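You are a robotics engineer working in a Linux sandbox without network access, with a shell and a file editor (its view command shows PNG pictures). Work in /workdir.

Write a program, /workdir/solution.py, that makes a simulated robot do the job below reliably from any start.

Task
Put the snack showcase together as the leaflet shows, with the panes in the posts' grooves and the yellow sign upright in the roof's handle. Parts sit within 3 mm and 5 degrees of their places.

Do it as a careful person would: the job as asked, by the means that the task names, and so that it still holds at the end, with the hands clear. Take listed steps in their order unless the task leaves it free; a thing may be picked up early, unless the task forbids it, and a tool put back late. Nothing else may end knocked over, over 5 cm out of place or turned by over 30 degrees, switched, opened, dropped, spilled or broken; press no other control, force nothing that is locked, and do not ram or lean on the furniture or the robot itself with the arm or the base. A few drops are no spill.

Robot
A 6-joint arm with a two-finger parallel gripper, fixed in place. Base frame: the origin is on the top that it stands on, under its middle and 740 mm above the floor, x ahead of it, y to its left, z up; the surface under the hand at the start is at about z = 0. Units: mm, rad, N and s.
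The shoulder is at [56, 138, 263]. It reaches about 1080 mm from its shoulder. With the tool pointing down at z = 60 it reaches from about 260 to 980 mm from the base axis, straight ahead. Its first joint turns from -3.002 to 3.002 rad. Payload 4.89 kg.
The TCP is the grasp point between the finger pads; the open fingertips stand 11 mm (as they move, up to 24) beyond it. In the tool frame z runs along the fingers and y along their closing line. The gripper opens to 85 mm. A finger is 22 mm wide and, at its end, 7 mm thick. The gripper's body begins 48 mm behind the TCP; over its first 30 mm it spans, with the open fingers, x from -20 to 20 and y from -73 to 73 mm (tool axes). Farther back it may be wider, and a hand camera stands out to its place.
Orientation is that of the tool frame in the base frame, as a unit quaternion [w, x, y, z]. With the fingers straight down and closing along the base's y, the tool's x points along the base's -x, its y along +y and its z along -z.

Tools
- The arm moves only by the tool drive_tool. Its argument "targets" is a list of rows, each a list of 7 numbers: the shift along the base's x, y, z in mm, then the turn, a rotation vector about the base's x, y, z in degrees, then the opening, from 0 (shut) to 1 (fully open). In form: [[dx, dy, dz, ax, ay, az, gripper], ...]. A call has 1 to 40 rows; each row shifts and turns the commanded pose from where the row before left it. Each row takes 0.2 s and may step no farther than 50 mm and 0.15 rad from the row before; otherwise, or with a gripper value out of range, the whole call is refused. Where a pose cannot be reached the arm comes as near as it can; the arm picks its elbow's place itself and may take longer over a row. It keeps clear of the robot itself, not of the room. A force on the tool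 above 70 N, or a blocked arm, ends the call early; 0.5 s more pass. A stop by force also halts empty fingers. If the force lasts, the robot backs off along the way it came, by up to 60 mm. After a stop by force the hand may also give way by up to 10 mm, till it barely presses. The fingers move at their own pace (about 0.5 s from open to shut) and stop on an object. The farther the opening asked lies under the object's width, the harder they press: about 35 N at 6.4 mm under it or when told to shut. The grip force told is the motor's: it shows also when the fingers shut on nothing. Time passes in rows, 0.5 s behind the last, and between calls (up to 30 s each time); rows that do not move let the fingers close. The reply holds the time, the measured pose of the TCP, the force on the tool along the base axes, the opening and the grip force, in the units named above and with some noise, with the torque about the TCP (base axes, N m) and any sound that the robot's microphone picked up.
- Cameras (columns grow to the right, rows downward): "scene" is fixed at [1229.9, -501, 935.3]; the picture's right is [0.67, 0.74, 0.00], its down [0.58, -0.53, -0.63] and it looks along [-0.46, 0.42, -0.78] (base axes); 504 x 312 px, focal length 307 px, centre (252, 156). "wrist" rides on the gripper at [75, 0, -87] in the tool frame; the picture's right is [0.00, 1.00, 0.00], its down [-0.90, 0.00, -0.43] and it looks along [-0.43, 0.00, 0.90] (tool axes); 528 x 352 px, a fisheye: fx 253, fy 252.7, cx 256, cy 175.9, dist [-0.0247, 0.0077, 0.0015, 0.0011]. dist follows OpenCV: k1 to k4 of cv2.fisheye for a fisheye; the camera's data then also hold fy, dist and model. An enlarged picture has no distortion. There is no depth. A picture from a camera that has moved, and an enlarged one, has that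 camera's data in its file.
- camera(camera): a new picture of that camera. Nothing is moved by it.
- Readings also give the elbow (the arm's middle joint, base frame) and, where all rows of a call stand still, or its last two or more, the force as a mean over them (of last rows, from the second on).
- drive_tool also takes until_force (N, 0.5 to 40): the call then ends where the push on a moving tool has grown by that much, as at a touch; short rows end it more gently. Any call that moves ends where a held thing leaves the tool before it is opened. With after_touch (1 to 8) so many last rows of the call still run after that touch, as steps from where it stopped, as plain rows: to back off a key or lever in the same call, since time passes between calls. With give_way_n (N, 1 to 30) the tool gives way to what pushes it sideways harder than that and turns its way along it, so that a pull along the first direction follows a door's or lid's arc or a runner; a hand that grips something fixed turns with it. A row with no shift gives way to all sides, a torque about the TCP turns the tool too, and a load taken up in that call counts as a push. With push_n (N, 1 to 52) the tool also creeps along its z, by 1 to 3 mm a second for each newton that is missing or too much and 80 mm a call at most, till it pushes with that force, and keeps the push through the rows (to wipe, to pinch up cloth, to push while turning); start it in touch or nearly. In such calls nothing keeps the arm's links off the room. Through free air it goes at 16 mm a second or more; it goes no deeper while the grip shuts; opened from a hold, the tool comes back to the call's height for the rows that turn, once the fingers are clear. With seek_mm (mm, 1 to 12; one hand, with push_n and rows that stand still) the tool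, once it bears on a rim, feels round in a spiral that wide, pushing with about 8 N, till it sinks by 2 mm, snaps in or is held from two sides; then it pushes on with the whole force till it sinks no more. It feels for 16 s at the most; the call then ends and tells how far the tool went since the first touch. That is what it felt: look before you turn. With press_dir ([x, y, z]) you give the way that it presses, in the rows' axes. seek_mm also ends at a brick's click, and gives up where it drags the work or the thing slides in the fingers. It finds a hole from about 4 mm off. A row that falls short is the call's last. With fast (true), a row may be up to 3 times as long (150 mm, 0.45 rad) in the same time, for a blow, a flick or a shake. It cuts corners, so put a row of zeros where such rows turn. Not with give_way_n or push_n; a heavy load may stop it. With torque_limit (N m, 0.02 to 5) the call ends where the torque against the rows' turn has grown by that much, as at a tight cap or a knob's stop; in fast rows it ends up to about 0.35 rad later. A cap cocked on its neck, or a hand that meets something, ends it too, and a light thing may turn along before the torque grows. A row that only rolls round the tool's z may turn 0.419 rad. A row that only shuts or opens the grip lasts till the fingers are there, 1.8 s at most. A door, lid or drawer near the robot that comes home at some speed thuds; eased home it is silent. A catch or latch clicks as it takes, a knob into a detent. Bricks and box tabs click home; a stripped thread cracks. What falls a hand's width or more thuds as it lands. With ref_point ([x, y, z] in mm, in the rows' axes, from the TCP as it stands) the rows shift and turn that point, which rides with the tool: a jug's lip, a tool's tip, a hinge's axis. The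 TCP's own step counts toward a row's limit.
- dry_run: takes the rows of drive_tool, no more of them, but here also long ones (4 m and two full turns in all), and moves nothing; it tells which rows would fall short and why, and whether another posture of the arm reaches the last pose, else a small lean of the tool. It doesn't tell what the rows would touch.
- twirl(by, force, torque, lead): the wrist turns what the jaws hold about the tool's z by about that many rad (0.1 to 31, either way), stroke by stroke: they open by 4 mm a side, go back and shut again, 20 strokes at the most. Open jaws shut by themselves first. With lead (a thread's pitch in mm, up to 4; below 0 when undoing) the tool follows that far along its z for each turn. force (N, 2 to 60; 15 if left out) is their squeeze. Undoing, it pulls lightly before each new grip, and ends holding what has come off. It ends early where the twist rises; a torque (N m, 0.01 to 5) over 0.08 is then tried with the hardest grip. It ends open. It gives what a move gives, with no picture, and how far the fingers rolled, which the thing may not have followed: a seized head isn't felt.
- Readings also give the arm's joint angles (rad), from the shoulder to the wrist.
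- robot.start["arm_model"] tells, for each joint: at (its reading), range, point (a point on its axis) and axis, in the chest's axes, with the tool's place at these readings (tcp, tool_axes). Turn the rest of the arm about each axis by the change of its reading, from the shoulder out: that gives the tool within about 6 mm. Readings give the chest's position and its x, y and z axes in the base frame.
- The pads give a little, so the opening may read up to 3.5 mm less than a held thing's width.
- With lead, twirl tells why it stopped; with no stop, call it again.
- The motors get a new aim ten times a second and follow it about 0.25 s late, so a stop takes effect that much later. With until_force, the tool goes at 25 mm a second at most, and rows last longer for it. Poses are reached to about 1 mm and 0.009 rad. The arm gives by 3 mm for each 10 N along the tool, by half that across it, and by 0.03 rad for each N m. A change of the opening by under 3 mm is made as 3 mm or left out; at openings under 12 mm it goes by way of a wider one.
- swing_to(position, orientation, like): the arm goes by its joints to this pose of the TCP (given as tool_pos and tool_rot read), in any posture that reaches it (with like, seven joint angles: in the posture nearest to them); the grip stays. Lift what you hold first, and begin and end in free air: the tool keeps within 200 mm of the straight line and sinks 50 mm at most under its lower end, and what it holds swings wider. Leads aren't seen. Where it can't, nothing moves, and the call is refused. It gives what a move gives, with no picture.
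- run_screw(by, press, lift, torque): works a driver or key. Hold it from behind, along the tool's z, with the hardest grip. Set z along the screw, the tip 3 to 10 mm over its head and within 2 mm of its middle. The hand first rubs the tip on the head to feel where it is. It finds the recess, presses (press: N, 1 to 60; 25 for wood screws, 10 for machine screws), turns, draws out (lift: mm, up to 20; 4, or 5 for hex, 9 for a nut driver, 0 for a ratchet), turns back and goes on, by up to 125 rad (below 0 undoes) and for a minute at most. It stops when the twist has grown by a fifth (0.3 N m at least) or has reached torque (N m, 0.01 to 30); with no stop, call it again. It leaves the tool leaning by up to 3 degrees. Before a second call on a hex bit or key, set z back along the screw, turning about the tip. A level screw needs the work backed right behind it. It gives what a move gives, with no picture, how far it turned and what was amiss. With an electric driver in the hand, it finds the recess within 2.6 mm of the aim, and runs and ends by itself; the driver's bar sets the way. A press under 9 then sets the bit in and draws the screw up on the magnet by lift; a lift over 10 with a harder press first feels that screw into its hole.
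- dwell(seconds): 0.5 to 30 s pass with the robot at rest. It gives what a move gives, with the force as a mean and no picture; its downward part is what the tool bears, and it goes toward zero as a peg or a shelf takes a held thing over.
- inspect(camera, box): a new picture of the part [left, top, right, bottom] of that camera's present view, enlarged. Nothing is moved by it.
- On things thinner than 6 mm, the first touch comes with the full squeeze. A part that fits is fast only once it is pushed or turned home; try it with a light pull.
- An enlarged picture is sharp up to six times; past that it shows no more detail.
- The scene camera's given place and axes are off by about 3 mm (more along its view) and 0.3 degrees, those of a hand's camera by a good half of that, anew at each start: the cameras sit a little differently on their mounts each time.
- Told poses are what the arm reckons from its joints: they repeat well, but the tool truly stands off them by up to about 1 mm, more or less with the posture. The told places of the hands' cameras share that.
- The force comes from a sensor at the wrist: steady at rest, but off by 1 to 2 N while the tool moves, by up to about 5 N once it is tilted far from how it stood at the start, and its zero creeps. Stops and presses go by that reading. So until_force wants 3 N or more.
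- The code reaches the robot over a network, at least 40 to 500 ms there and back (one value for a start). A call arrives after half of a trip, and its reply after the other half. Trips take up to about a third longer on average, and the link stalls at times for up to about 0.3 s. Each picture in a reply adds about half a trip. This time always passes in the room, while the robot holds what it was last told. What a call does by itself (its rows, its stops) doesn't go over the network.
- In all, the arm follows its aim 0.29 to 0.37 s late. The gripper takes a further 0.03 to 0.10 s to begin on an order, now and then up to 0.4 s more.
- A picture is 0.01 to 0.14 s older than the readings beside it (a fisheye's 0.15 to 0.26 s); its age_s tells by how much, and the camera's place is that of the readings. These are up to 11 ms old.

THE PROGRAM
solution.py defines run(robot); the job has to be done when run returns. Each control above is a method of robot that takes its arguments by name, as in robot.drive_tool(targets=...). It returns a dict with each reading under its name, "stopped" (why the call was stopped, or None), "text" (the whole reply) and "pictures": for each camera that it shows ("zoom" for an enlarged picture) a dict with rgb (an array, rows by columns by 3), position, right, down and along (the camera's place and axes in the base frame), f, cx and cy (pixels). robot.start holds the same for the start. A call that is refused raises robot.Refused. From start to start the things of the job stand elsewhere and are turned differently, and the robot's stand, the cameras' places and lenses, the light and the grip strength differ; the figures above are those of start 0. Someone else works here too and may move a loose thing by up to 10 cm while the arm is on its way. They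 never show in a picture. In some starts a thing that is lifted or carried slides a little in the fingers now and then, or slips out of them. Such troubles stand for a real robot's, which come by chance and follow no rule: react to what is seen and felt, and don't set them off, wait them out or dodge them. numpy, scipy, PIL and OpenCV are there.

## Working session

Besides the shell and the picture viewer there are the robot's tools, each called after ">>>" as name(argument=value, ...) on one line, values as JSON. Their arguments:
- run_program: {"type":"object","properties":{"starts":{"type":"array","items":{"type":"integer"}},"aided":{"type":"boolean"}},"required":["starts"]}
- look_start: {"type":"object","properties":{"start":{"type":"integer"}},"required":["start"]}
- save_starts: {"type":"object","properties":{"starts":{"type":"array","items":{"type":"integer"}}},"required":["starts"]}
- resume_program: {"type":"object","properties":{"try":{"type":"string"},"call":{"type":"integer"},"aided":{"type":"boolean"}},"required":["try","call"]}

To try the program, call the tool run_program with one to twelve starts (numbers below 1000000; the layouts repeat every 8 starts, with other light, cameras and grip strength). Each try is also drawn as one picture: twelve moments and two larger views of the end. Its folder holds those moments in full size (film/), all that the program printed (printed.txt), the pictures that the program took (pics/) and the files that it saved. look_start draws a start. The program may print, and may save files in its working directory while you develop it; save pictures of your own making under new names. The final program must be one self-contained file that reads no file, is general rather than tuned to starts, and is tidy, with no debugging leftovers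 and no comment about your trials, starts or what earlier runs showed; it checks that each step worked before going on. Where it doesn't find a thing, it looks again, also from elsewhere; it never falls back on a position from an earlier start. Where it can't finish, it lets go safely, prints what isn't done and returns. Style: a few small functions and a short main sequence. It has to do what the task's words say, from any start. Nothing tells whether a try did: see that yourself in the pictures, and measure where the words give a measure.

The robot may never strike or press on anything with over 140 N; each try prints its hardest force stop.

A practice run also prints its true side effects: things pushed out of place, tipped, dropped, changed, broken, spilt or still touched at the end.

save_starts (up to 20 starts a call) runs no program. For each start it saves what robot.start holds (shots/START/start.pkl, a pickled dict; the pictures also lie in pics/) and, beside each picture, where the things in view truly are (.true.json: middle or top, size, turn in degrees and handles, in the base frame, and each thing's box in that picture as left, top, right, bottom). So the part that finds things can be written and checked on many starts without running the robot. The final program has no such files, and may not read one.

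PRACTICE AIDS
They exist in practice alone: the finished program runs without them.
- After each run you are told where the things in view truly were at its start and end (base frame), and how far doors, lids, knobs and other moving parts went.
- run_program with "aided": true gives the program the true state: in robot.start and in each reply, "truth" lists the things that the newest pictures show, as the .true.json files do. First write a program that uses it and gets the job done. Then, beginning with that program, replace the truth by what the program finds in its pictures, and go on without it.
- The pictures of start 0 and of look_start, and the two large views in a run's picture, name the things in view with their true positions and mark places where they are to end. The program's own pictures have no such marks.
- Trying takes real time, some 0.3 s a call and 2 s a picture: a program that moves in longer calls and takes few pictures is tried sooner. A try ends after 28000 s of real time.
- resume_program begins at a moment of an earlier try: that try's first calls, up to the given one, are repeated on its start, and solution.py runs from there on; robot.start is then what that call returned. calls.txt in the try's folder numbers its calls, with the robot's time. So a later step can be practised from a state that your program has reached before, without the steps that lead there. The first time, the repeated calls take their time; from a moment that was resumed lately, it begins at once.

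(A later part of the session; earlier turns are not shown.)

```bash
cd /workdir && cat src/f_job.py
```

```text
# ---------------------------------------------------------------- picking up

def obstacles(site):
    """Boxes round the leaflet, the wall and the tall things on the table."""
    boxes = [(frame(y=site.leaflet), (0, 0, 0), (LEAFLET_END, 300, 270)),
             (frame(y=site.arm.leftmost), (0, 160, 0), (1500, 300, 2000))]
    boxes += [box_of(part, site.base @ place) for part, place in [(BASE, frame()), *site.built]]
    boxes += [box_of(holder, site.seen[holder], 4) for holder in (BLOCK, RACK)]
    return boxes + [box_of(part, site.seen[HOLDERS[part]] @ spot, np.array((8, 6, 1)))
                    for part, spots in site.stock.items() for spot in spots]


def clearance(site, points):
    """The least distance of the points from the table and the things on it."""
    gaps = [points[:, 2].min()]
    for pose, low, high in obstacles(site):
        local = moved(inv(pose), points)
        gaps.append(np.linalg.norm(local - local.clip(low, high), axis=1).min())
    return min(gaps)


def merit(site, tool):
    """How good a pose is for the hand: within reach, clear of things, upright and facing ahead."""
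    room = clearance(site, moved(tool, dots(HAND, 15)[0]))
    if room < 12 or not (reachable(tool) and reachable(tool @ frame(z=-32))):
        return -np.inf
    return min(room, 40) - 0.4 * (180 - tilt_of(tool)) - 0.2 * abs(yaw_of(tool) - 15)


def grasps(part, pose):
    """The usual ways to take a part: a preference, the part's pose as counted for it, the grasp and the opening."""
    for same, (rank, grasp) in product(part.same_poses(pose), enumerate(part.grasps)):
        yield -9 * rank, same, grasp, part.gap


def pinches(site, part, pose):
    """More ways for an awkward pane: off its middle and, if it lies low, at a slant that it follows when lifted."""
    end, steep = part.size[0] / 2 - 10, abs(pose[2, 1]) < 0.6
    holds = [(0, 0), (0, 15), (0, 40), (0, -20), (end / 2, 0), (-end / 2, 0), (-end / 2, 40), (end, 0), (end, 40)]
    holds += [(-end, lean) for lean in (0, 30, 60, 80)]
    slants = [(0, 0)] if steep else [(0, 0), (0, -4), (0, 4), (-22, 0), (22, 0), (-45, 0), (45, 0)]
    for flip, same, (x, lean), (slant, aside) in product((0, 180), part.same_poses(pose), holds, slants):
        grasp, gap = hand(x, z=-5 - 0.07 * abs(lean), lean=lean), part.gap + 0.36 * abs(slant)
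        edge = same @ frame(z=-part.size[2] * (flip > 0), rx=flip)
        tool = edge @ grasp @ frame(0, aside, 13, rx=slant) @ frame(z=-13)
        tips = moved(tool, outline(22, gap + 14, z=9)).reshape(-1, 3)
        room = clearance(site, tips)
        if (room > 0 or steep and tips[:, 2].min() > SIGN.rests) and merit(site, tool @ frame(z=-35)) > -np.inf:
            yield 4 * min(room, 8) - abs(slant) - abs(aside) - 0.1 * abs(x), tool @ inv(grasp), grasp, gap


def best_way(site, ways):
    """The best of these ways to take a part; None if the hand has room for none."""
    def worth(way):
        tool = way[1] @ way[2]
        return way[0] + merit(site, tool) - 15 * sum(apart(tool, other) < 10 for other in site.failed)

    best = max(ways, key=worth, default=None)
    return best[1:] if best and np.isfinite(worth(best)) else None


def clear_way(site, tray):
    """The shift over bare table that brings a tray within reach."""
    travel(site.arm, LOOKOUTS[2])
    clutter = colour_maps(site.arm.look(), 10)["thing"]
    cells = moved(inv(tray), np.stack([MAP_X, MAP_Y, 0 * MAP_X], -1))
    clutter[np.all(np.abs(cells[..., :2]) < (50, 80), -1)] = 0
    rim = moved(tray, dots(outline(90, 160), 10)[0]) - (MAP_X[0, 0], MAP_Y[0, 0], 0)

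    def cost(shift):
        columns, rows, _ = ((rim + np.linspace(0, 1, 8)[:, None, None] * shift) / CELL).T
        return map_coordinates(clutter, [rows, columns], order=0, cval=1).sum() + 0.05 * np.linalg.norm(shift)

    shifts = [np.array((x, y, 0)) for x in range(-240, -30, 15) for y in range(-90, 91, 15)]
    for shift in sorted(shifts, key=cost):
        if merit(site, frame(*(shift + (40, 0, 0))) @ tray @ TRAY.grasps[1]) > 0:
            return shift
    raise Trouble("a tray is out of reach")


def stroke(tray, shift, length):
    """The first and last pose of the tool as a tip, this far beyond the TCP, draws a tray along."""
    outward = np.degrees(np.arctan2(tray[1, 3], tray[0, 3]))
    facing = np.clip(np.degrees(np.arctan2(-shift[1], -shift[0])), outward + 12, outward + 30)
    pull = shift / np.linalg.norm(shift)
    for lean, inset in ((-40, 10), (-40, 18), (-46, 18)):
        tip = frame(*(tray[:3, 3] + inset * pull - (0, 0, 13))) @ hand(yaw=facing - 180, lean=lean)
        hook = tip @ frame(11, 0, -length)
        if posture(raised(hook, 25))[2] < STRETCHED:
            break
    return hook, frame(*(shift + (24 - inset) * pull)) @ hook


def rake(arm, hook, end):
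    """Hooks into a tray, slides it over the table and comes out again."""
    travel(arm, raised(hook, 30))
    if not arm.feel(hook):
        arm.feel(end, force=8, step=5)
    back = frame(*8 * (hook - end)[:3, 3] / apart(hook, end)) @ arm.tool
    arm.go(back, raised(back, 50), step=15)


def pull_nearer(site, tray):
    """Rakes a far tray in with the shut fingers or, if they are too short, with a post that then goes back."""
    arm, shift = site.arm, clear_way(site, tray)
    site.seen.pop(TRAY, None)
    hook, end = stroke(tray, shift, fingertip(0))
    if posture(hook)[2] < STRETCHED + 3:
        arm.grip(0)
        rake(arm, hook, end)
    else:
        home, stock = locate(site, POST), list(site.stock[POST])
        try:
            take(site, POST, home)
            rake(arm, *stroke(tray, shift, moved(arm.hold, (0, 0, -POST.size[2]))[2]))
        except Trouble as trouble:
            print(f"post: {trouble}")
        install(site, POST, inv(site.base) @ home)
        site.stock[POST] = stock
    arm.grip(FULL_GAP)


def draw_over_rack(site, part, pose):
    """Presses on a pane that lies flat on the rack and slides it till its near end stands out."""
    arm, rack = site.arm, site.seen[RACK]
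    x, y, z = moved(inv(rack) @ pose, (0, 0, -part.size[2] / 2))
    tools = [rack @ frame(50, np.clip(y, -40, 40), 4, ry=-lean) @ hand(z=24, yaw=yaw)
             for lean in (0, 15, 30) for yaw in (0, 90, -90)]
    tool = max(tools, key=lambda tool: merit(site, tool))
    on_rack = abs(pose[2, 1]) > 0.9 and abs(z) < 12 and abs(y) < 80 and x > -35
    if not on_rack or merit(site, tool) == -np.inf:
        raise Trouble("the hand cannot get at it")
    arm.grip(0)
    travel(arm, raised(tool, 30))
    arm.feel(raised(tool, -3))
    note("press", numbers(inv(rack) @ arm.tool), arm.force)
    arm.follow([frame(*-min(x + 45, 110) * rack[:3, 0]) @ arm.tool], 5, push_n=5, press_dir=[0, 0, -1])
    note("drawn", numbers(inv(rack) @ arm.tool), arm.force)
    arm.go(raised(arm.tool, 40), step=15)
    arm.grip(FULL_GAP)


def take(site, part, pose):
    """Grips the part or, where the hand cannot get at it, brings it nearer first."""
    arm = site.arm
    if pose[0, 3] < LEAFLET_END:    # the leaflet stands behind whatever lies there, and leans away from it
        site.leaflet = max(site.leaflet, moved(pose, part.corners)[:, 1].max() + 45)
    way = best_way(site, grasps(part, pose))
    arm.loose = part in PANES and (way is None or site.origin is not None or len(site.failed) > 0)
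    if arm.loose:
        way = best_way(site, pinches(site, part, pose))
    if way is not None:
        pick_up(site, part, *way)
    elif part is TRAY and pose[2, 3] == TRAY.rests:
        pull_nearer(site, pose)
    elif part is POST and tilt_of(pose) > 45:
        take(site, LYING_POST, pose @ inv(POST_IN_LYING))
    elif arm.loose:
        draw_over_rack(site, part, pose)
    else:
        raise Trouble("the hand cannot get at it")


def shut(arm, gap, alone):
    """Shuts the fingers; while they stay wider than `alone` they hold a neighbour too, and take a shallower hold."""
    for _ in range(8):
        arm.grip(0)
        if 1 < arm.gap < alone:
            return
        if arm.gap <= 1:
            break
        note("double", arm.gap)
        arm.grip(gap)
        arm.go(arm.tool @ frame(z=-5), rest=1)
    raise Trouble("the fingers did not get hold of it")


def hold_of(arm, pose, grasp):
    """How a part sits in the fingers, which centre it, given that the hand stands a little off the grasp."""
    miss = inv(arm.tool) @ pose @ grasp
    return frame(miss[0, 3], 0, miss[2, 3], ry=turn_of(miss)[1]) @ inv(grasp)


def pick_up(site, part, pose, grasp, gap):
    """Shuts the fingers on the part, after a last look at it, and lifts it."""
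    arm, tool = site.arm, pose @ grasp
    note("grasp", part.name, numbers(pose), numbers(grasp), gap)
    above = tool @ frame(z=min(grasp[2, 3], 0) - 30)
    site.failed.append(tool)    # till the fingers have hold of it
    arm.grip(gap)
    travel(arm, raised(above, 4))
    if part not in SHEETS and tilt_of(pose) < 45:
        if measure(arm, part.close_edges, pose, (2, 2, 0, 0, 0, 1), spacing=part.spacing)[1] < 0.5:
            raise Trouble("it is no longer where it was")
    arm.settle(above)
    tare = arm.weigh() if arm.loose else None
    if arm.feel(tool, force=8, step=5) and not (arm.loose and apart(arm.tool, tool) < 22):
        raise Trouble("the fingers met something")
    shut(arm, gap, alone=6 if part in PANES and gap == part.gap else FULL_GAP)
    site.failed.pop()
    note("grab", part.name, arm.gap, arm.force, numbers(inv(tool) @ arm.tool))
    arm.held, arm.hold = part, hold_of(arm, pose, grasp)
    if site.origin is None and part in HOLDERS:
        del site.stock[part][0]
    site.origin, arm.left_at = pose, None
    site.seen.pop(part, None)
    if part is TRAY and site.bare is None:
        site.bare = pose
    lift(site)
    if arm.loose and arm.weigh() > tare + 4:
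        arm.feel(tool)
        arm.held = None
        site.failed.append(tool)
        raise Trouble("the rack comes up with it")


def way_out(site):
    """Poses on the table that lead the held part out from under the robot's foot plate, if it is there."""
    part, pose = site.arm.held, site.arm.tool @ site.arm.hold
    x, y, z = moved(pose, part.corners).T
    if x.min() > PLATE_FRONT + 15 or y.max() < PLATE_SIDE - 15 or z.min() > PLATE_TOP:
        return []
    pose = raised(pose, -z.min())
    if part is not ROOF:
        return [pose, frame(PLATE_FRONT + 20 - x.min()) @ pose]
    # The roof is too long to rise between the plate and the posts, so it is turned across.
    radius = np.hypot(*ROOF.size[:2]) / 2
    x = moved(site.base, BASE.corners)[:, 0].min() - radius - 12
    y = -np.sqrt(max((PLATE_FRONT + radius) ** 2 - x ** 2, 0))
    return [pose, frame(x, y, ROOF.rests, rz=yaw_of(pose)), frame(x, y, ROOF.rests, rz=-90),
            frame(PLATE_FRONT + 40 + ROOF.size[1] / 2, y, ROOF.rests, rz=-90)]


def lift(site, height=30):
    """Lifts the held part, first bringing it out to where it can rise."""
    arm, way = site.arm, way_out(site)
    if way:
        site.origin, height = way[-1], 90
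        arm.go(*[raised(pose, 20) @ inv(arm.hold) for pose in way], step=16)
    arm.go(raised(arm.tool, height), step=16)


# ---------------------------------------------------------------- putting in

def carry(site, tool):
    """Carries the load to the pose; a dish goes low if nothing tall stands by the way."""
    arm = site.arm
    start, end = (overhead(arm, pose, TRAY_TOPS) for pose in (arm.tool, tool))
    swept = np.vstack([moved(pose, bulk(arm)) for pose in (start, *path(start, end, 30))])
    note("carry", clearance(site, swept))
    travel(arm, tool, TRAY_TOPS if arm.held in (PAN, TRAY) and clearance(site, swept) > 12 else None)


def check_hold(arm):
    """Measures anew how the part sits in the fingers, in case it has slid."""
    part = arm.held
    edges = moved(arm.hold, part.close_edges)
    view, best, shift = arm.look(moved(arm.tool, edges), 30), 0.64, np.eye(4)
    for slide, spans in ((0, (2, 0, 0, 0, 1, 0)), (9, (6, 0, 12, 0, 2, 0)), (16, (12, 0, 22, 0, 10, 0))):
        pose, support = fit([view], edges, arm.tool @ frame(z=slide), spans, (0, 0.3, 0.3, 0.7, 0, 0.5),
                            spacing=part.spacing)
        note("hold", part.name, numbers(inv(arm.tool) @ pose), support)
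        if support - 0.008 * slide > best:    # a long slide needs better backing
            best, shift = support - 0.008 * slide, inv(arm.tool) @ pose
        if best > 0.8:
            break
    arm.hold = shift @ arm.hold


def height_over(arm, target):
    return (arm.tool @ arm.hold)[2, 3] - target[2, 3]


def grip_anew(site):
    """Stands the held pane on bare table, which squares it in the fingers, and takes it again by its middle."""
    arm, part = site.arm, site.arm.held
    foot = dots(outline(part.size[0] + 20, 20, z=-100), 15)[0]

    def worth(spot):
        hands = min(merit(site, spot @ inv(arm.hold)), merit(site, spot @ part.grasps[0]))
        return hands + 5 * clearance(site, moved(spot, foot))

    spot = max((frame(site.bare[0, 3] + ahead, site.bare[1, 3], part.size[2], rz=yaw)
                for ahead in (0, 50, 100) for yaw in (0, 45, -45, 90)), key=worth)
    tool = spot @ inv(arm.hold)
    travel(arm, raised(tool, 75), arm.skyline + 20)    # a pane that has turned in the fingers hangs low
    site.origin = spot
    arm.feel(raised(tool, -6), force=12)
    note("square", numbers(inv(tool) @ arm.tool), arm.force, numbers(spot))
    arm.grip(14)
    arm.feel(tool, spot @ part.grasps[0], force=8)
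    arm.grip(0)
    arm.hold = hold_of(arm, spot, part.grasps[0])
    note("regrip", numbers(inv(spot) @ arm.tool @ arm.hold), arm.force, arm.gap)


def sound_pane(arm, target):
    """Touches the pane's middle on a post's top, which tells how far it has slid in the fingers."""
    part = arm.held
    over_post = target @ frame(part.size[0] / 2 + 5) @ inv(arm.hold)
    arm.go(raised(over_post, part.hover), step=30)
    arm.feel(raised(over_post, part.sinks - 5))
    slide = max(height_over(arm, target) - part.sinks, 0)
    note("sound", height_over(arm, target) - part.sinks, arm.force)
    arm.hold = arm.hold @ frame(z=-slide)
    arm.go(raised(arm.tool, 20), step=16)
    if slide > 20:
        raise Trouble("it has slid to the fingertips")


def thread_pane(arm, target, doubt):
    """Leads the pane's far corner sideways into its groove, then rocks the near corner down into the other."""
    half = arm.held.size[0] / 2
    corner = frame(half, 0, -127)

    def tool(out, depth, rock):
        return target @ frame(half + out, 0, 3 - depth, ry=np.degrees(rock / half / 2)) @ inv(arm.hold @ corner)

    inside, out = -12 - doubt, 2.5 + doubt
    arm.settle(tool(inside, -12, 38), moved(arm.hold, arm.held.corners[4:]))
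    if arm.feel(tool(inside, 8, 38), tool(inside + 4, 8, 34)) or arm.feel(tool(out - 2.5, 8, 34), force=4, step=1):
        out = (inv(target) @ arm.tool @ arm.hold @ corner)[0, 3] - half - 1
        note("side touch", out, arm.force)
    if arm.feel(tool(out, 8, 14), tool(out, 12, 0), tool(out - 2.5, 35, 0)):
        note("rock touch", numbers(inv(target) @ arm.tool @ arm.hold))
        raise Trouble("it has missed a groove")


def lower(site, place, misses):
    """Brings the held part down into its place, and makes sure that it stands on the seat."""
    arm, part = site.arm, site.arm.held
    doubtful = part in PANES and (misses or arm.loose)
    if doubtful:
        grip_anew(site)
    place = max(part.same_poses(place), key=lambda same: merit(site, site.base @ same @ inv(arm.hold)))
    carry(site, raised(site.base @ place @ inv(arm.hold), part.hover))
    if part is not SIGN and (misses % 3 == 2 if part is ROOF else not base_stayed(site)):
        site.base = find(site, BASE)
        note("rebase", numbers(site.base))
        carry(site, raised(site.base @ place @ inv(arm.hold), part.hover))
    target = site.base @ place
    if part in PANES:
        sound_pane(arm, target)
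        thread_pane(arm, target, 18 if doubtful else 0)
    else:
        check_hold(arm)
        arm.settle(raised(target @ inv(arm.hold), part.sinks + 8), moved(arm.hold, part.corners[4:]))
    allowed = part.play + 9 * (misses > 1 and part in (TRAY, ROOF))    # these lie safely even when set down too high
    touched = arm.feel(raised(arm.tool, -7 - height_over(arm, target)))
    note("lower", part.name, touched, numbers(inv(target) @ arm.tool @ arm.hold), arm.force)
    if misses and height_over(arm, target) > allowed and part not in (TRAY, *PANES):
        arm.seek()
        touched = arm.feel(raised(arm.tool, -7 - height_over(arm, target)))
        note("seek", part.name, touched, numbers(inv(target) @ arm.tool @ arm.hold), arm.force)
    if not touched or height_over(arm, target) > allowed:
        raise Trouble("it does not go home")


def let_go(arm, part):
    """Opens the fingers just enough, and draws them off."""
    arm.held = None
    arm.grip(part.gap)
    arm.go(arm.tool @ frame(z=-55), step=15)
    arm.grip(FULL_GAP if part is not POST else part.gap)


def set_down(site, pose):
    """Sets the held part down at this pose."""
    arm = site.arm
    tool = pose @ inv(arm.hold)
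    travel(arm, raised(tool, 50))
    arm.feel(raised(tool, -7))
    arm.left_at = arm.tool
    let_go(arm, arm.held)


def lay_out(site):
    """Lays the held post on bare table, turned so that the hand can stand it up."""
    def worth(lying):
        return max(merit(site, same @ POST.grasps[1]) for same in POST.same_poses(lying @ POST_IN_LYING))

    set_down(site, max((frame(*site.bare[:2, 3], LYING_POST.rests, rz=yaw) for yaw in range(0, 360, 30)), key=worth))


def is_home(part, pose, target):
    """Whether a measured pose lies within the task's tolerance of the target."""
    middle = frame(z=-part.size[2] / 2)
    errors = [np.abs(numbers(inv(same @ middle) @ pose @ middle)) for same in part.same_poses(target)]
    return any(np.all(error < (2.1, 2.4, min(part.play, 3.6), 5, 5, 4)) for error in errors)


def whereabouts(site, part, target):
    """Where a part is: still waiting, at its place, back in its holder or astray. None if it is not to be found."""
    if site.origin is None:
        try:
            return locate(site, part)
        except Trouble:
            return hunt(site, part)
    in_holder = part in (POST, SIGN) and abs(site.origin[2, 3] - part.rests) < 3
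    for guess in [target, back_in_holder(site, part)][:1 + in_holder]:
        pose = see(site, part, guess)
        if pose is not None:
            return pose
    centres = [target, site.arm.left_at] if part is TRAY else [site.arm.left_at, target]
    return hunt(site, part, *[centre for centre in centres if centre is not None], site.origin)


def advance(site, part, place, misses):
    """Does the next stage of one part's way to its place; tells whether it is seen there."""
    arm = site.arm
    if arm.held is LYING_POST:
        lay_out(site)
    elif arm.held:
        lower(site, place, misses)
        let_go(arm, part)
        arm.skyline = max(arm.skyline, (site.base @ place)[2, 3] + 27 * (part is ROOF))
    else:
        # A falling part can push the base, and the roof hides it once it is in the fingers.
        if arm.left_at is not None or part is ROOF and site.origin is None:
            follow_base(site)
        pose = whereabouts(site, part, site.base @ place)
        if pose is None:
            raise (Stuck if misses >= 2 else Trouble)(f"no {part.name} is to be seen")
        if is_home(part, pose, site.base @ place):
            return True
        take(site, part, pose)
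    return False


def install(site, part, place):
    """Gets one part into its place, trying again after each mishap."""
    misses = 0
    for _ in range(16):
        try:
            if advance(site, part, place, misses):
                site.origin, site.arm.left_at, site.failed = None, None, []
                return
            misses = 0
        except Trouble as trouble:
            print(f"{part.name}: {trouble}")
            debug_trouble(site, part, trouble)
            misses += 1
            back_off(site, part, place)
        if misses > 6:
            break
    raise Stuck(f"the {part.name} does not go in")


def back_off(site, part, place):
    """After a mishap: lifts the part clear of its place, or draws the empty hand off."""
    arm = site.arm
    try:
        if arm.held:
            lift(site, max(part.hover - height_over(arm, site.base @ place), 0))
        else:
            let_go(arm, part)
    except Trouble as trouble:
        print(f"{part.name}: {trouble}")


def get_bearings(site):
    """Calibrates the camera and finds the base and the two holders."""
    arm = site.arm
    for least_support in (0.7, 0.5, 0.4):    # glare can wash out some of the base's edges
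        try:
            arm.go(raised(arm.tool, 60))
            site.base = site.seen[BASE] = calibrate_wrist(arm, find(site, BASE), least_support)
            arm.leftmost, site.leaflet = site.base[1, 3] + (280, 300)
            note("mount", numbers(site.arm.mount))
            note("base", numbers(site.base))
            find(site, BLOCK)
            find(site, RACK)
            return
        except Trouble as trouble:
            print(trouble)
    raise Stuck("the work place is not as expected")


def stand_clear(site):
    """Puts down what is still in the fingers and takes the hand away."""
    arm = site.arm
    try:
        if arm.held:
            set_down(site, site.origin)
        travel(arm, LOOKOUTS[1])
    except Trouble as trouble:
        print(trouble)


def run(robot):
    site = Site(Arm(robot))
    try:
        get_bearings(site)
        for part, place in debug_plan(site):
            install(site, part, place)
            site.built.append((part, place))
        print("the showcase is together")
    except Stuck as reason:
        print(f"{reason}; not done:", ", ".join(part.name for part, _ in PLAN[len(site.built):]))
    finally:
        stand_clear(site)
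```

```bash
cd /workdir && cat src/a_geom.py src/a_parts.py src/c_arm.py
```

```text
"""Builds the snack showcase in the leaflet's order: pan, trays, posts, panes, roof, sign.

Poses are 4x4 matrices in the robot's base frame (mm, degrees). A part's own frame lies in the
middle of its top, x along its length and z up.
"""
from contextlib import suppress
from dataclasses import dataclass, field
from itertools import product

import cv2
import numpy as np
from scipy.ndimage import gaussian_filter1d, map_coordinates, maximum_filter1d
from scipy.optimize import least_squares
from scipy.spatial.transform import Rotation


class Trouble(Exception):
    """A step did not work, and may be tried again."""


class Stuck(Exception):
    """The job cannot go on."""


# ---------------------------------------------------------------- poses

def frame(x=0.0, y=0.0, z=0.0, rx=0.0, ry=0.0, rz=0.0):
    """A pose from a place and a rotation vector."""
    pose = np.eye(4)
    pose[:3, :3] = Rotation.from_rotvec([rx, ry, rz], degrees=True).as_matrix()
    pose[:3, 3] = x, y, z
    return pose


inv = np.linalg.inv


def moved(pose, points):
    """Points given in the pose's own frame, as seen from outside."""
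    return np.asarray(points, float) @ pose[:3, :3].T + pose[:3, 3]


def turn_of(pose):
    return Rotation.from_matrix(pose[:3, :3]).as_rotvec(degrees=True)


def numbers(pose):
    """The six numbers that `frame` makes this pose from."""
    return np.r_[pose[:3, 3], turn_of(pose)]


def yaw_of(pose):
    return np.degrees(np.arctan2(-pose[0, 1], pose[1, 1]))


def tilt_of(pose):
    return np.degrees(np.arccos(np.clip(pose[2, 2], -1, 1)))


def apart(one, other):
    return np.linalg.norm(one[:3, 3] - other[:3, 3])


def raised(pose, height):
    return frame(z=height) @ pose


def hand(x=0.0, y=0.0, z=0.0, yaw=0.0, lean=0.0):
    """The tool pointing down, its camera on the -x side; a lean swings the fingers toward +x."""
    return frame(x, y, z, rz=yaw) @ frame(ry=180.0 - lean)


def outline(length, width, x=0.0, y=0.0, z=0.0, corner=0.0):
    """The four sides of a level rectangle, and the middles of its corners if these are rounded."""
    a, b = length / 2, width / 2
    sides = [[(-a + corner, s * b, 0), (a - corner, s * b, 0)] for s in (-1, 1)]
    sides += [[(s * a, -b + corner, 0), (s * a, b - corner, 0)] for s in (-1, 1)]
    bend = np.array([(a - 0.55 * corner, b - 0.05 * corner, 0), (a - 0.05 * corner, b - 0.55 * corner, 0)])
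    sides += [bend * (s, t, 1) for s in (-1, 1) for t in (-1, 1) if corner]
    return np.array(sides) + (x, y, z)


# ---------------------------------------------------------------- the robot and the parts

CAMERA = frame(75, 0, -86.7, ry=-25.47) @ frame(rz=90)
FULL_GAP = 85.3
FOLDED, STRETCHED = 160.0, 806.0         # the least and the greatest span from shoulder to wrist
ELBOW_ROOM = 190.0                       # how far the elbow may swing out toward the wall on the left
PLATE_FRONT, PLATE_SIDE = 150.0, -215.0  # the robot's own foot plate overhangs the table up to here
PLATE_TOP = 100.0
PLATE = np.eye(4), (-200, PLATE_SIDE, 60), (PLATE_FRONT, 200, PLATE_TOP)
LEAFLET_END = 620.0                      # the leaflet stands on the left, between the robot and this x


@dataclass(eq=False)
class Part:
    """A kind of part: its shape, and how it is found, gripped and put in."""
    name: str
    size: tuple
    rests: float                    # the height of its own frame where it waits
    edges: np.ndarray               # seen from above
    close_edges: np.ndarray = None  # seen once the hand is at it, if they are others
    spacing: float = 4.0            # of the points at which the edges are checked from close by
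    colour: str = ""
    lookout: int = 0                # where the search for it begins
    turns: tuple = (0, 180)         # about its z, after which it is the same
    grasps: tuple = ()              # poses of the tool in the part's frame
    gap: float = FULL_GAP           # the opening with which the fingers come and go
    sinks: float = 0.0              # how far it goes down past the first edge that it can meet
    slides: float = 0.0             # how far it can slide down in the fingers and still be held
    play: float = 28.0              # how much higher than reckoned it may be felt to stand on its seat

    def __post_init__(self):
        self.close_edges = self.edges if self.close_edges is None else self.close_edges
        self.hover = self.sinks + max(32, self.slides + 15)    # the height over its place to which it is carried
        self.corners = np.vstack([outline(*self.size[:2], z=z)[:2] for z in (0, -self.size[2])]).reshape(-1, 3)

    def same_poses(self, pose):
        return [pose @ frame(rz=turn) for turn in self.turns]


def upright(xs, ys, top, bottom):
    """Vertical edges at each x and y."""
    return np.array([[(x, y, top), (x, y, bottom)] for x in xs for y in ys], float)


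def pane(name, length):
    return Part(name, (length, 4, 127), 133, outline(length, 4)[:2],
                grasps=(hand(z=-15, lean=15), hand(-30, z=-5, lean=22), hand(z=-10, yaw=180, lean=-38)),
                gap=16, sinks=130, slides=32)


SOCKETS = [(x, y) for y in (-80, 80) for x in (130, -130)]
FINGERS = np.array([edge for y in (-42.6, 42.6) for edge in (
    [(-11, y, -24), (-11, y, 6)], [(-8, y, 10.4), (8, y, 10.4)], [(11, y * 1.02, 10.4), (11, y * 1.16, 10.4)])])
HAND = np.vstack([outline(40, 146, z=-48), outline(30, 50, 80, z=-65),
                  outline(80, 80, z=-120), outline(90, 90, z=-200)])

BASE = Part("base", (293.7, 193.7, 52), 52,
            np.vstack([outline(293.7, 193.7), outline(196.4, 96.8)] + [outline(20.9, 20.9, *at) for at in SOCKETS]),
            colour="steel", lookout=1)
BLOCK = Part("post block", (230, 44, 24), 24, outline(230, 44), colour="wood", lookout=1)
RACK = Part("pane rack", (140, 170, 26), 26,
            np.vstack([outline(140, 170)] + [outline(140, 4.8, y=y)[:2] for y in range(-66, 67, 33)]),
            colour="wood", lookout=2)
PAN = Part("water pan", (190, 90, 28), 28, outline(190, 90, z=-6, corner=8),
           colour="steel", grasps=(hand(5, 0, 4, lean=-20), hand(5, 0, 4, lean=-30)), gap=30, sinks=30)
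TRAY_RIM = outline(71, 129, z=-0.8, corner=8)
TRAY = Part("tray", (72, 130, 20), 20, TRAY_RIM, np.vstack([TRAY_RIM, outline(70.4, 110, z=-17.9)[2:3]]),
            colour="steel", lookout=2, gap=20, sinks=5, play=1.9,
            grasps=tuple(hand(0, y, z, lean=lean) for y in (-63.5, 63.5) for z, lean in ((11, 0), (13.5, 20))))
POST = Part("post", (20, 20, 160), 164,
            np.vstack([outline(8, 8), upright([-10], (-10, 10), -40, -160), outline(20, 20, z=-160)[2:3]]
                      + [outline(6, 6, x, y) for x in (-7, 7) for y in (-7, 7)]),
            spacing=1.5, turns=(0, 90, -90, 180), gap=40, sinks=30, slides=32,
            grasps=(hand(z=-22), hand(-18, z=-15, lean=50), hand(18.5, z=-15, lean=-55)))
LYING_POST = Part("post", (157.5, 20, 20), 20, np.vstack([outline(157.5, 20), outline(95, 5)[:2]]), turns=(0,), gap=40,
                  grasps=tuple(hand(x, 0, 8, yaw) for x in (0, -20, 20, -40, 40, -60, 60) for yaw in (0, 180)))
POST_IN_LYING = frame(78.75, 0, -10, ry=90)
SHORT_PANE, LONG_PANE = PANES = pane("short pane", 150), pane("long pane", 250)
SIGN = Part("sign", (130, 3, 60), 66, np.vstack([outline(130, 3), upright((-65, 65), [-1.5], 0, -40)]),
            np.vstack([outline(130, 3), upright([-65], (-1.5, 1.5), 0, -60), outline(130, 3, z=-60)[2:3]]),
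            spacing=0.25, turns=(0,),
            grasps=(hand(-10, z=-8), hand(z=-3, lean=20), hand(z=-8, yaw=180), hand(z=-6, yaw=180, lean=-35)),
            gap=16, sinks=14, slides=25, play=12)
ROOF = Part("roof", (292, 192, 13), 13, np.vstack([outline(292, 192), outline(70, 22, z=24)]),
            colour="red", grasps=(hand(4, 0, 29, lean=-20),), gap=46, sinks=8, play=2.5)
SHEETS = (*PANES, SIGN)
HOLDERS = {POST: BLOCK, SHORT_PANE: RACK, LONG_PANE: RACK, SIGN: RACK}
SPOTS = {POST: [frame(x, 0, 140) for x in (90, 30, -30, -90)], SIGN: [frame(0, -66, 40)],
         SHORT_PANE: [frame(0, y, 107) for y in (-33, 0)], LONG_PANE: [frame(0, y, 107) for y in (33, 66)]}
TRAY_TOPS = 72.0

# Each part with its place in the base's frame.
PLAN = [(PAN, frame(z=-2)),
        *[(TRAY, frame(x, 0, 20)) for x in (0, -78.4, 78.4)],
        *[(POST, frame(x, y, 130)) for x, y in SOCKETS],
        *[(SHORT_PANE, frame(x, 0, 127, rz=90)) for x in (-130, 130)],
        *[(LONG_PANE, frame(0, y, 127)) for y in (80, -80)],
        (ROOF, frame(z=133)),
        (SIGN, frame(z=206))]


# ---------------------------------------------------------------- the arm

def posture(tool):
    """The arm's swivel, its elbow's y and its stretch from shoulder to wrist for a pose of the tool."""
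    wrist = moved(tool, (0, 0, -242)) - (60, 0, 263)
    swivel = np.degrees(np.arctan2(wrist[1], wrist[0]) - np.arcsin(min(134 / np.hypot(*wrist[:2]), 1)))
    link = np.cross(tool[:3, 2], frame(rz=swivel)[:3, 1])
    x, _, z = moved(frame(rz=-swivel), wrist - 100 * link / np.linalg.norm(link))
    stretch = np.hypot(x, z)
    pitch = np.arctan2(x, z) - np.arccos(min((425 ** 2 + stretch ** 2 - 392 ** 2) / (850 * stretch), 1))
    return swivel, moved(frame(rz=swivel), (425 * min(np.sin(pitch), 0), 138, 0))[1], stretch


def reachable(tool):
    """Whether the arm can take this pose, short of its joints' ends and clear of the wall."""
    swivel, elbow, stretch = posture(tool)
    return FOLDED < stretch < STRETCHED and elbow < ELBOW_ROOM and abs(heading(tool) - swivel) < 172


def in_reach(tool):
    """The pose itself, or the nearest one that neither overstretches the arm nor swings its elbow to the wall."""
    outward = tool[:2, 3] / np.linalg.norm(tool[:2, 3])
    while posture(tool)[2] > STRETCHED:
        tool = frame(*-outward) @ tool
    while posture(tool)[1] > ELBOW_ROOM:
        tool = frame(*outward) @ tool
    return tool


def heading(tool):
    """The tool's yaw, counted the way round that the wrist can turn."""
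    swivel = posture(tool)[0]
    return swivel + (yaw_of(tool) - swivel + 180) % 360 - 180


def path(start, end, step):
    """Poses from start to end, about a step apart, gently begun and ended."""
    yaws = heading(start), heading(end)
    tilts = [turn_of(frame(rz=-yaw) @ pose @ inv(hand())) for yaw, pose in zip(yaws, (start, end))]
    angle = np.hypot(yaws[1] - yaws[0], np.linalg.norm(tilts[1] - tilts[0]))
    count = int(np.ceil(1.15 * max(apart(start, end) / step, angle / min(7.5, step / 4)) - 1e-3))
    for k in np.arange(1, count + 1) / count:
        share = 0.7 * k + 0.3 * k * k * (3 - 2 * k)
        place, yaw, tilt = (a + (b - a) * share for a, b in ((start[:3, 3], end[:3, 3]), yaws, tilts))
        yield in_reach(frame(*place, rz=yaw) @ frame(0, 0, 0, *tilt) @ hand())


class Arm:
    """Moves the tool to absolute poses and takes calibrated pictures."""

    def __init__(self, robot):
        self.robot, self.opening = robot, 1.0
        self.held, self.hold = None, None    # the part in the fingers and its pose in the tool's frame
        self.loose = False                   # whether that pose is only rough
        self.left_at = None                  # where the tool was when a part last left it
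        self.skyline = 182.0                 # the top of the tallest thing that the hand passes over
        self.leftmost = 110.0                # how near the leaflet and the wall the hand may go to look
        self.mount = np.eye(4)
        self.read(robot.start)

    def read(self, reply):
        w, x, y, z = reply["tool_rot"]
        self.tool = frame(*reply["tool_pos"], *Rotation.from_quat([x, y, z, w]).as_rotvec(degrees=True))
        self.force, self.gap, self.stopped = np.array(reply["ft_force"]), reply["finger_gap"], reply["stopped"]

    def call(self, control, **arguments):
        try:
            return getattr(self.robot, control)(**arguments)
        except self.robot.Refused as refusal:
            raise Trouble(f"{control} was refused ({refusal})")

    def drive(self, rows, **options):
        """Runs rows of shifts and turns, and notices if the load is lost."""
        self.read(self.call("drive_tool", targets=[[*map(float, row), self.opening] for row in rows], **options))
        if self.held and self.gap < 1:
            self.held, self.left_at = None, self.tool
            raise Trouble("it slipped out of the fingers")

    def follow(self, poses, step, rest=0, **options):
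        """Moves by way of each pose; tells whether the tool got to the last."""
        way = [self.tool]
        for pose in poses:
            for stop in path(way[-1], pose, step):
                way += [stop] if apart(way[-1], stop) < 49 else path(way[-1], stop, 20)
        way += [way[-1]] * rest
        for first in range(0, len(way) - 1, 40):
            piece = way[first:first + 41]
            self.drive([[*(b[:3, 3] - a[:3, 3]), *turn_of(b @ inv(a))] for a, b in zip(piece, piece[1:])], **options)
            if self.stopped or apart(self.tool, piece[-1]) > 6:
                note("   short", numbers(self.tool)[:3], numbers(piece[-1])[:3]) if not self.stopped else 0
                return False
        return True

    def go(self, *poses, step=45.0, **options):
        """Through free air, by way of each pose."""
        goal = in_reach(poses[-1])
        if not self.follow(poses, step, **options) and not self.stopped and apart(self.tool, goal) < 40:
            self.follow([goal], step, **options)
        if self.stopped or apart(self.tool, goal) > 20:
            raise Trouble(f"the arm did not get there ({self.stopped or 'out of reach'})")

    def feel(self, *poses, force=5.0, step=4.0):
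        """Slowly by way of each pose; tells whether the tool touched something first."""
        return not self.follow(poses, step, until_force=force)

    def settle(self, pose, points=((0, 0, 0),)):
        """Brings these points of the tool exactly to their places; a short run-up frees sticking joints."""
        for within in np.linspace(0.35, 0.9, 8):
            errors = np.abs(moved(pose, points) - moved(self.tool, points)).max(0)
            if np.all(errors < (within, within, 1.5)):
                return
            self.follow([frame(z=6, rz=0.2) @ pose, pose], 16, rest=1, until_force=12)
            if self.stopped:
                raise Trouble("it met something on the way down")

    def grip(self, gap):
        self.opening = float(gap / FULL_GAP)
        self.drive([[0] * 6] * 2)

    def weigh(self):
        self.read(self.call("dwell", seconds=0.5))
        return -self.force[2]

    def seek(self):
        """Feels round for the opening that the held part has missed."""
        self.drive([[0] * 6] * 2, push_n=9, seek_mm=4, press_dir=[0, 0, -1])

    def look(self, edges=None, margin=20):
        """A picture from the hand, enlarged round these edges if any are given."""
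        if edges is None:
            picture = self.call("camera", camera="wrist")["pictures"]["wrist"]
        else:
            whole = View(self.robot.start["pictures"]["wrist"], self.mount, self.gap, self.tool)
            points = dots(edges, 5)[0]
            seen = whole.shows(points)
            if not seen.any():
                raise Trouble("it is out of view")
            pixels, limit = whole.project(points[seen]), np.array(whole.image.shape[1::-1]) - 1
            low = np.clip(pixels.min(0) - margin, 0, limit - 60)
            high = np.clip(pixels.max(0) + margin, low + 40, limit)
            box = [int(value) for value in (*low, *high)]
            picture = self.call("inspect", camera="wrist", box=box)["pictures"]["zoom"]
        view = View(picture, self.mount, self.gap)
        self.tool = view.tool
        return view


def bulk(arm):
    """Points on the hand and its load, in the tool's frame."""
    part = arm.held
    load = [moved(arm.hold, outline(*part.size[:2], z=-part.size[2] - part.slides))] if part else []
    return dots(np.vstack([HAND, outline(22, 22, z=24), *load]), 15)[0]


def overhead(arm, tool, skyline):
    """The pose, raised if need be till the hand and its load are above the skyline."""
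    return raised(tool, max(skyline + 15 - moved(tool, bulk(arm))[:, 2].min(), 0))


def travel(arm, tool, skyline=None):
    """Up, across above the skyline, and gently down to the pose."""
    if np.linalg.norm(tool[:2, 3] - arm.tool[:2, 3]) > 25 or abs(heading(tool) - heading(arm.tool)) > 15:
        arm.go(*[overhead(arm, pose, skyline or arm.skyline) for pose in (arm.tool, tool)], step=35 if arm.held else 45)
    arm.go(tool, step=20, rest=2, until_force=15)
```

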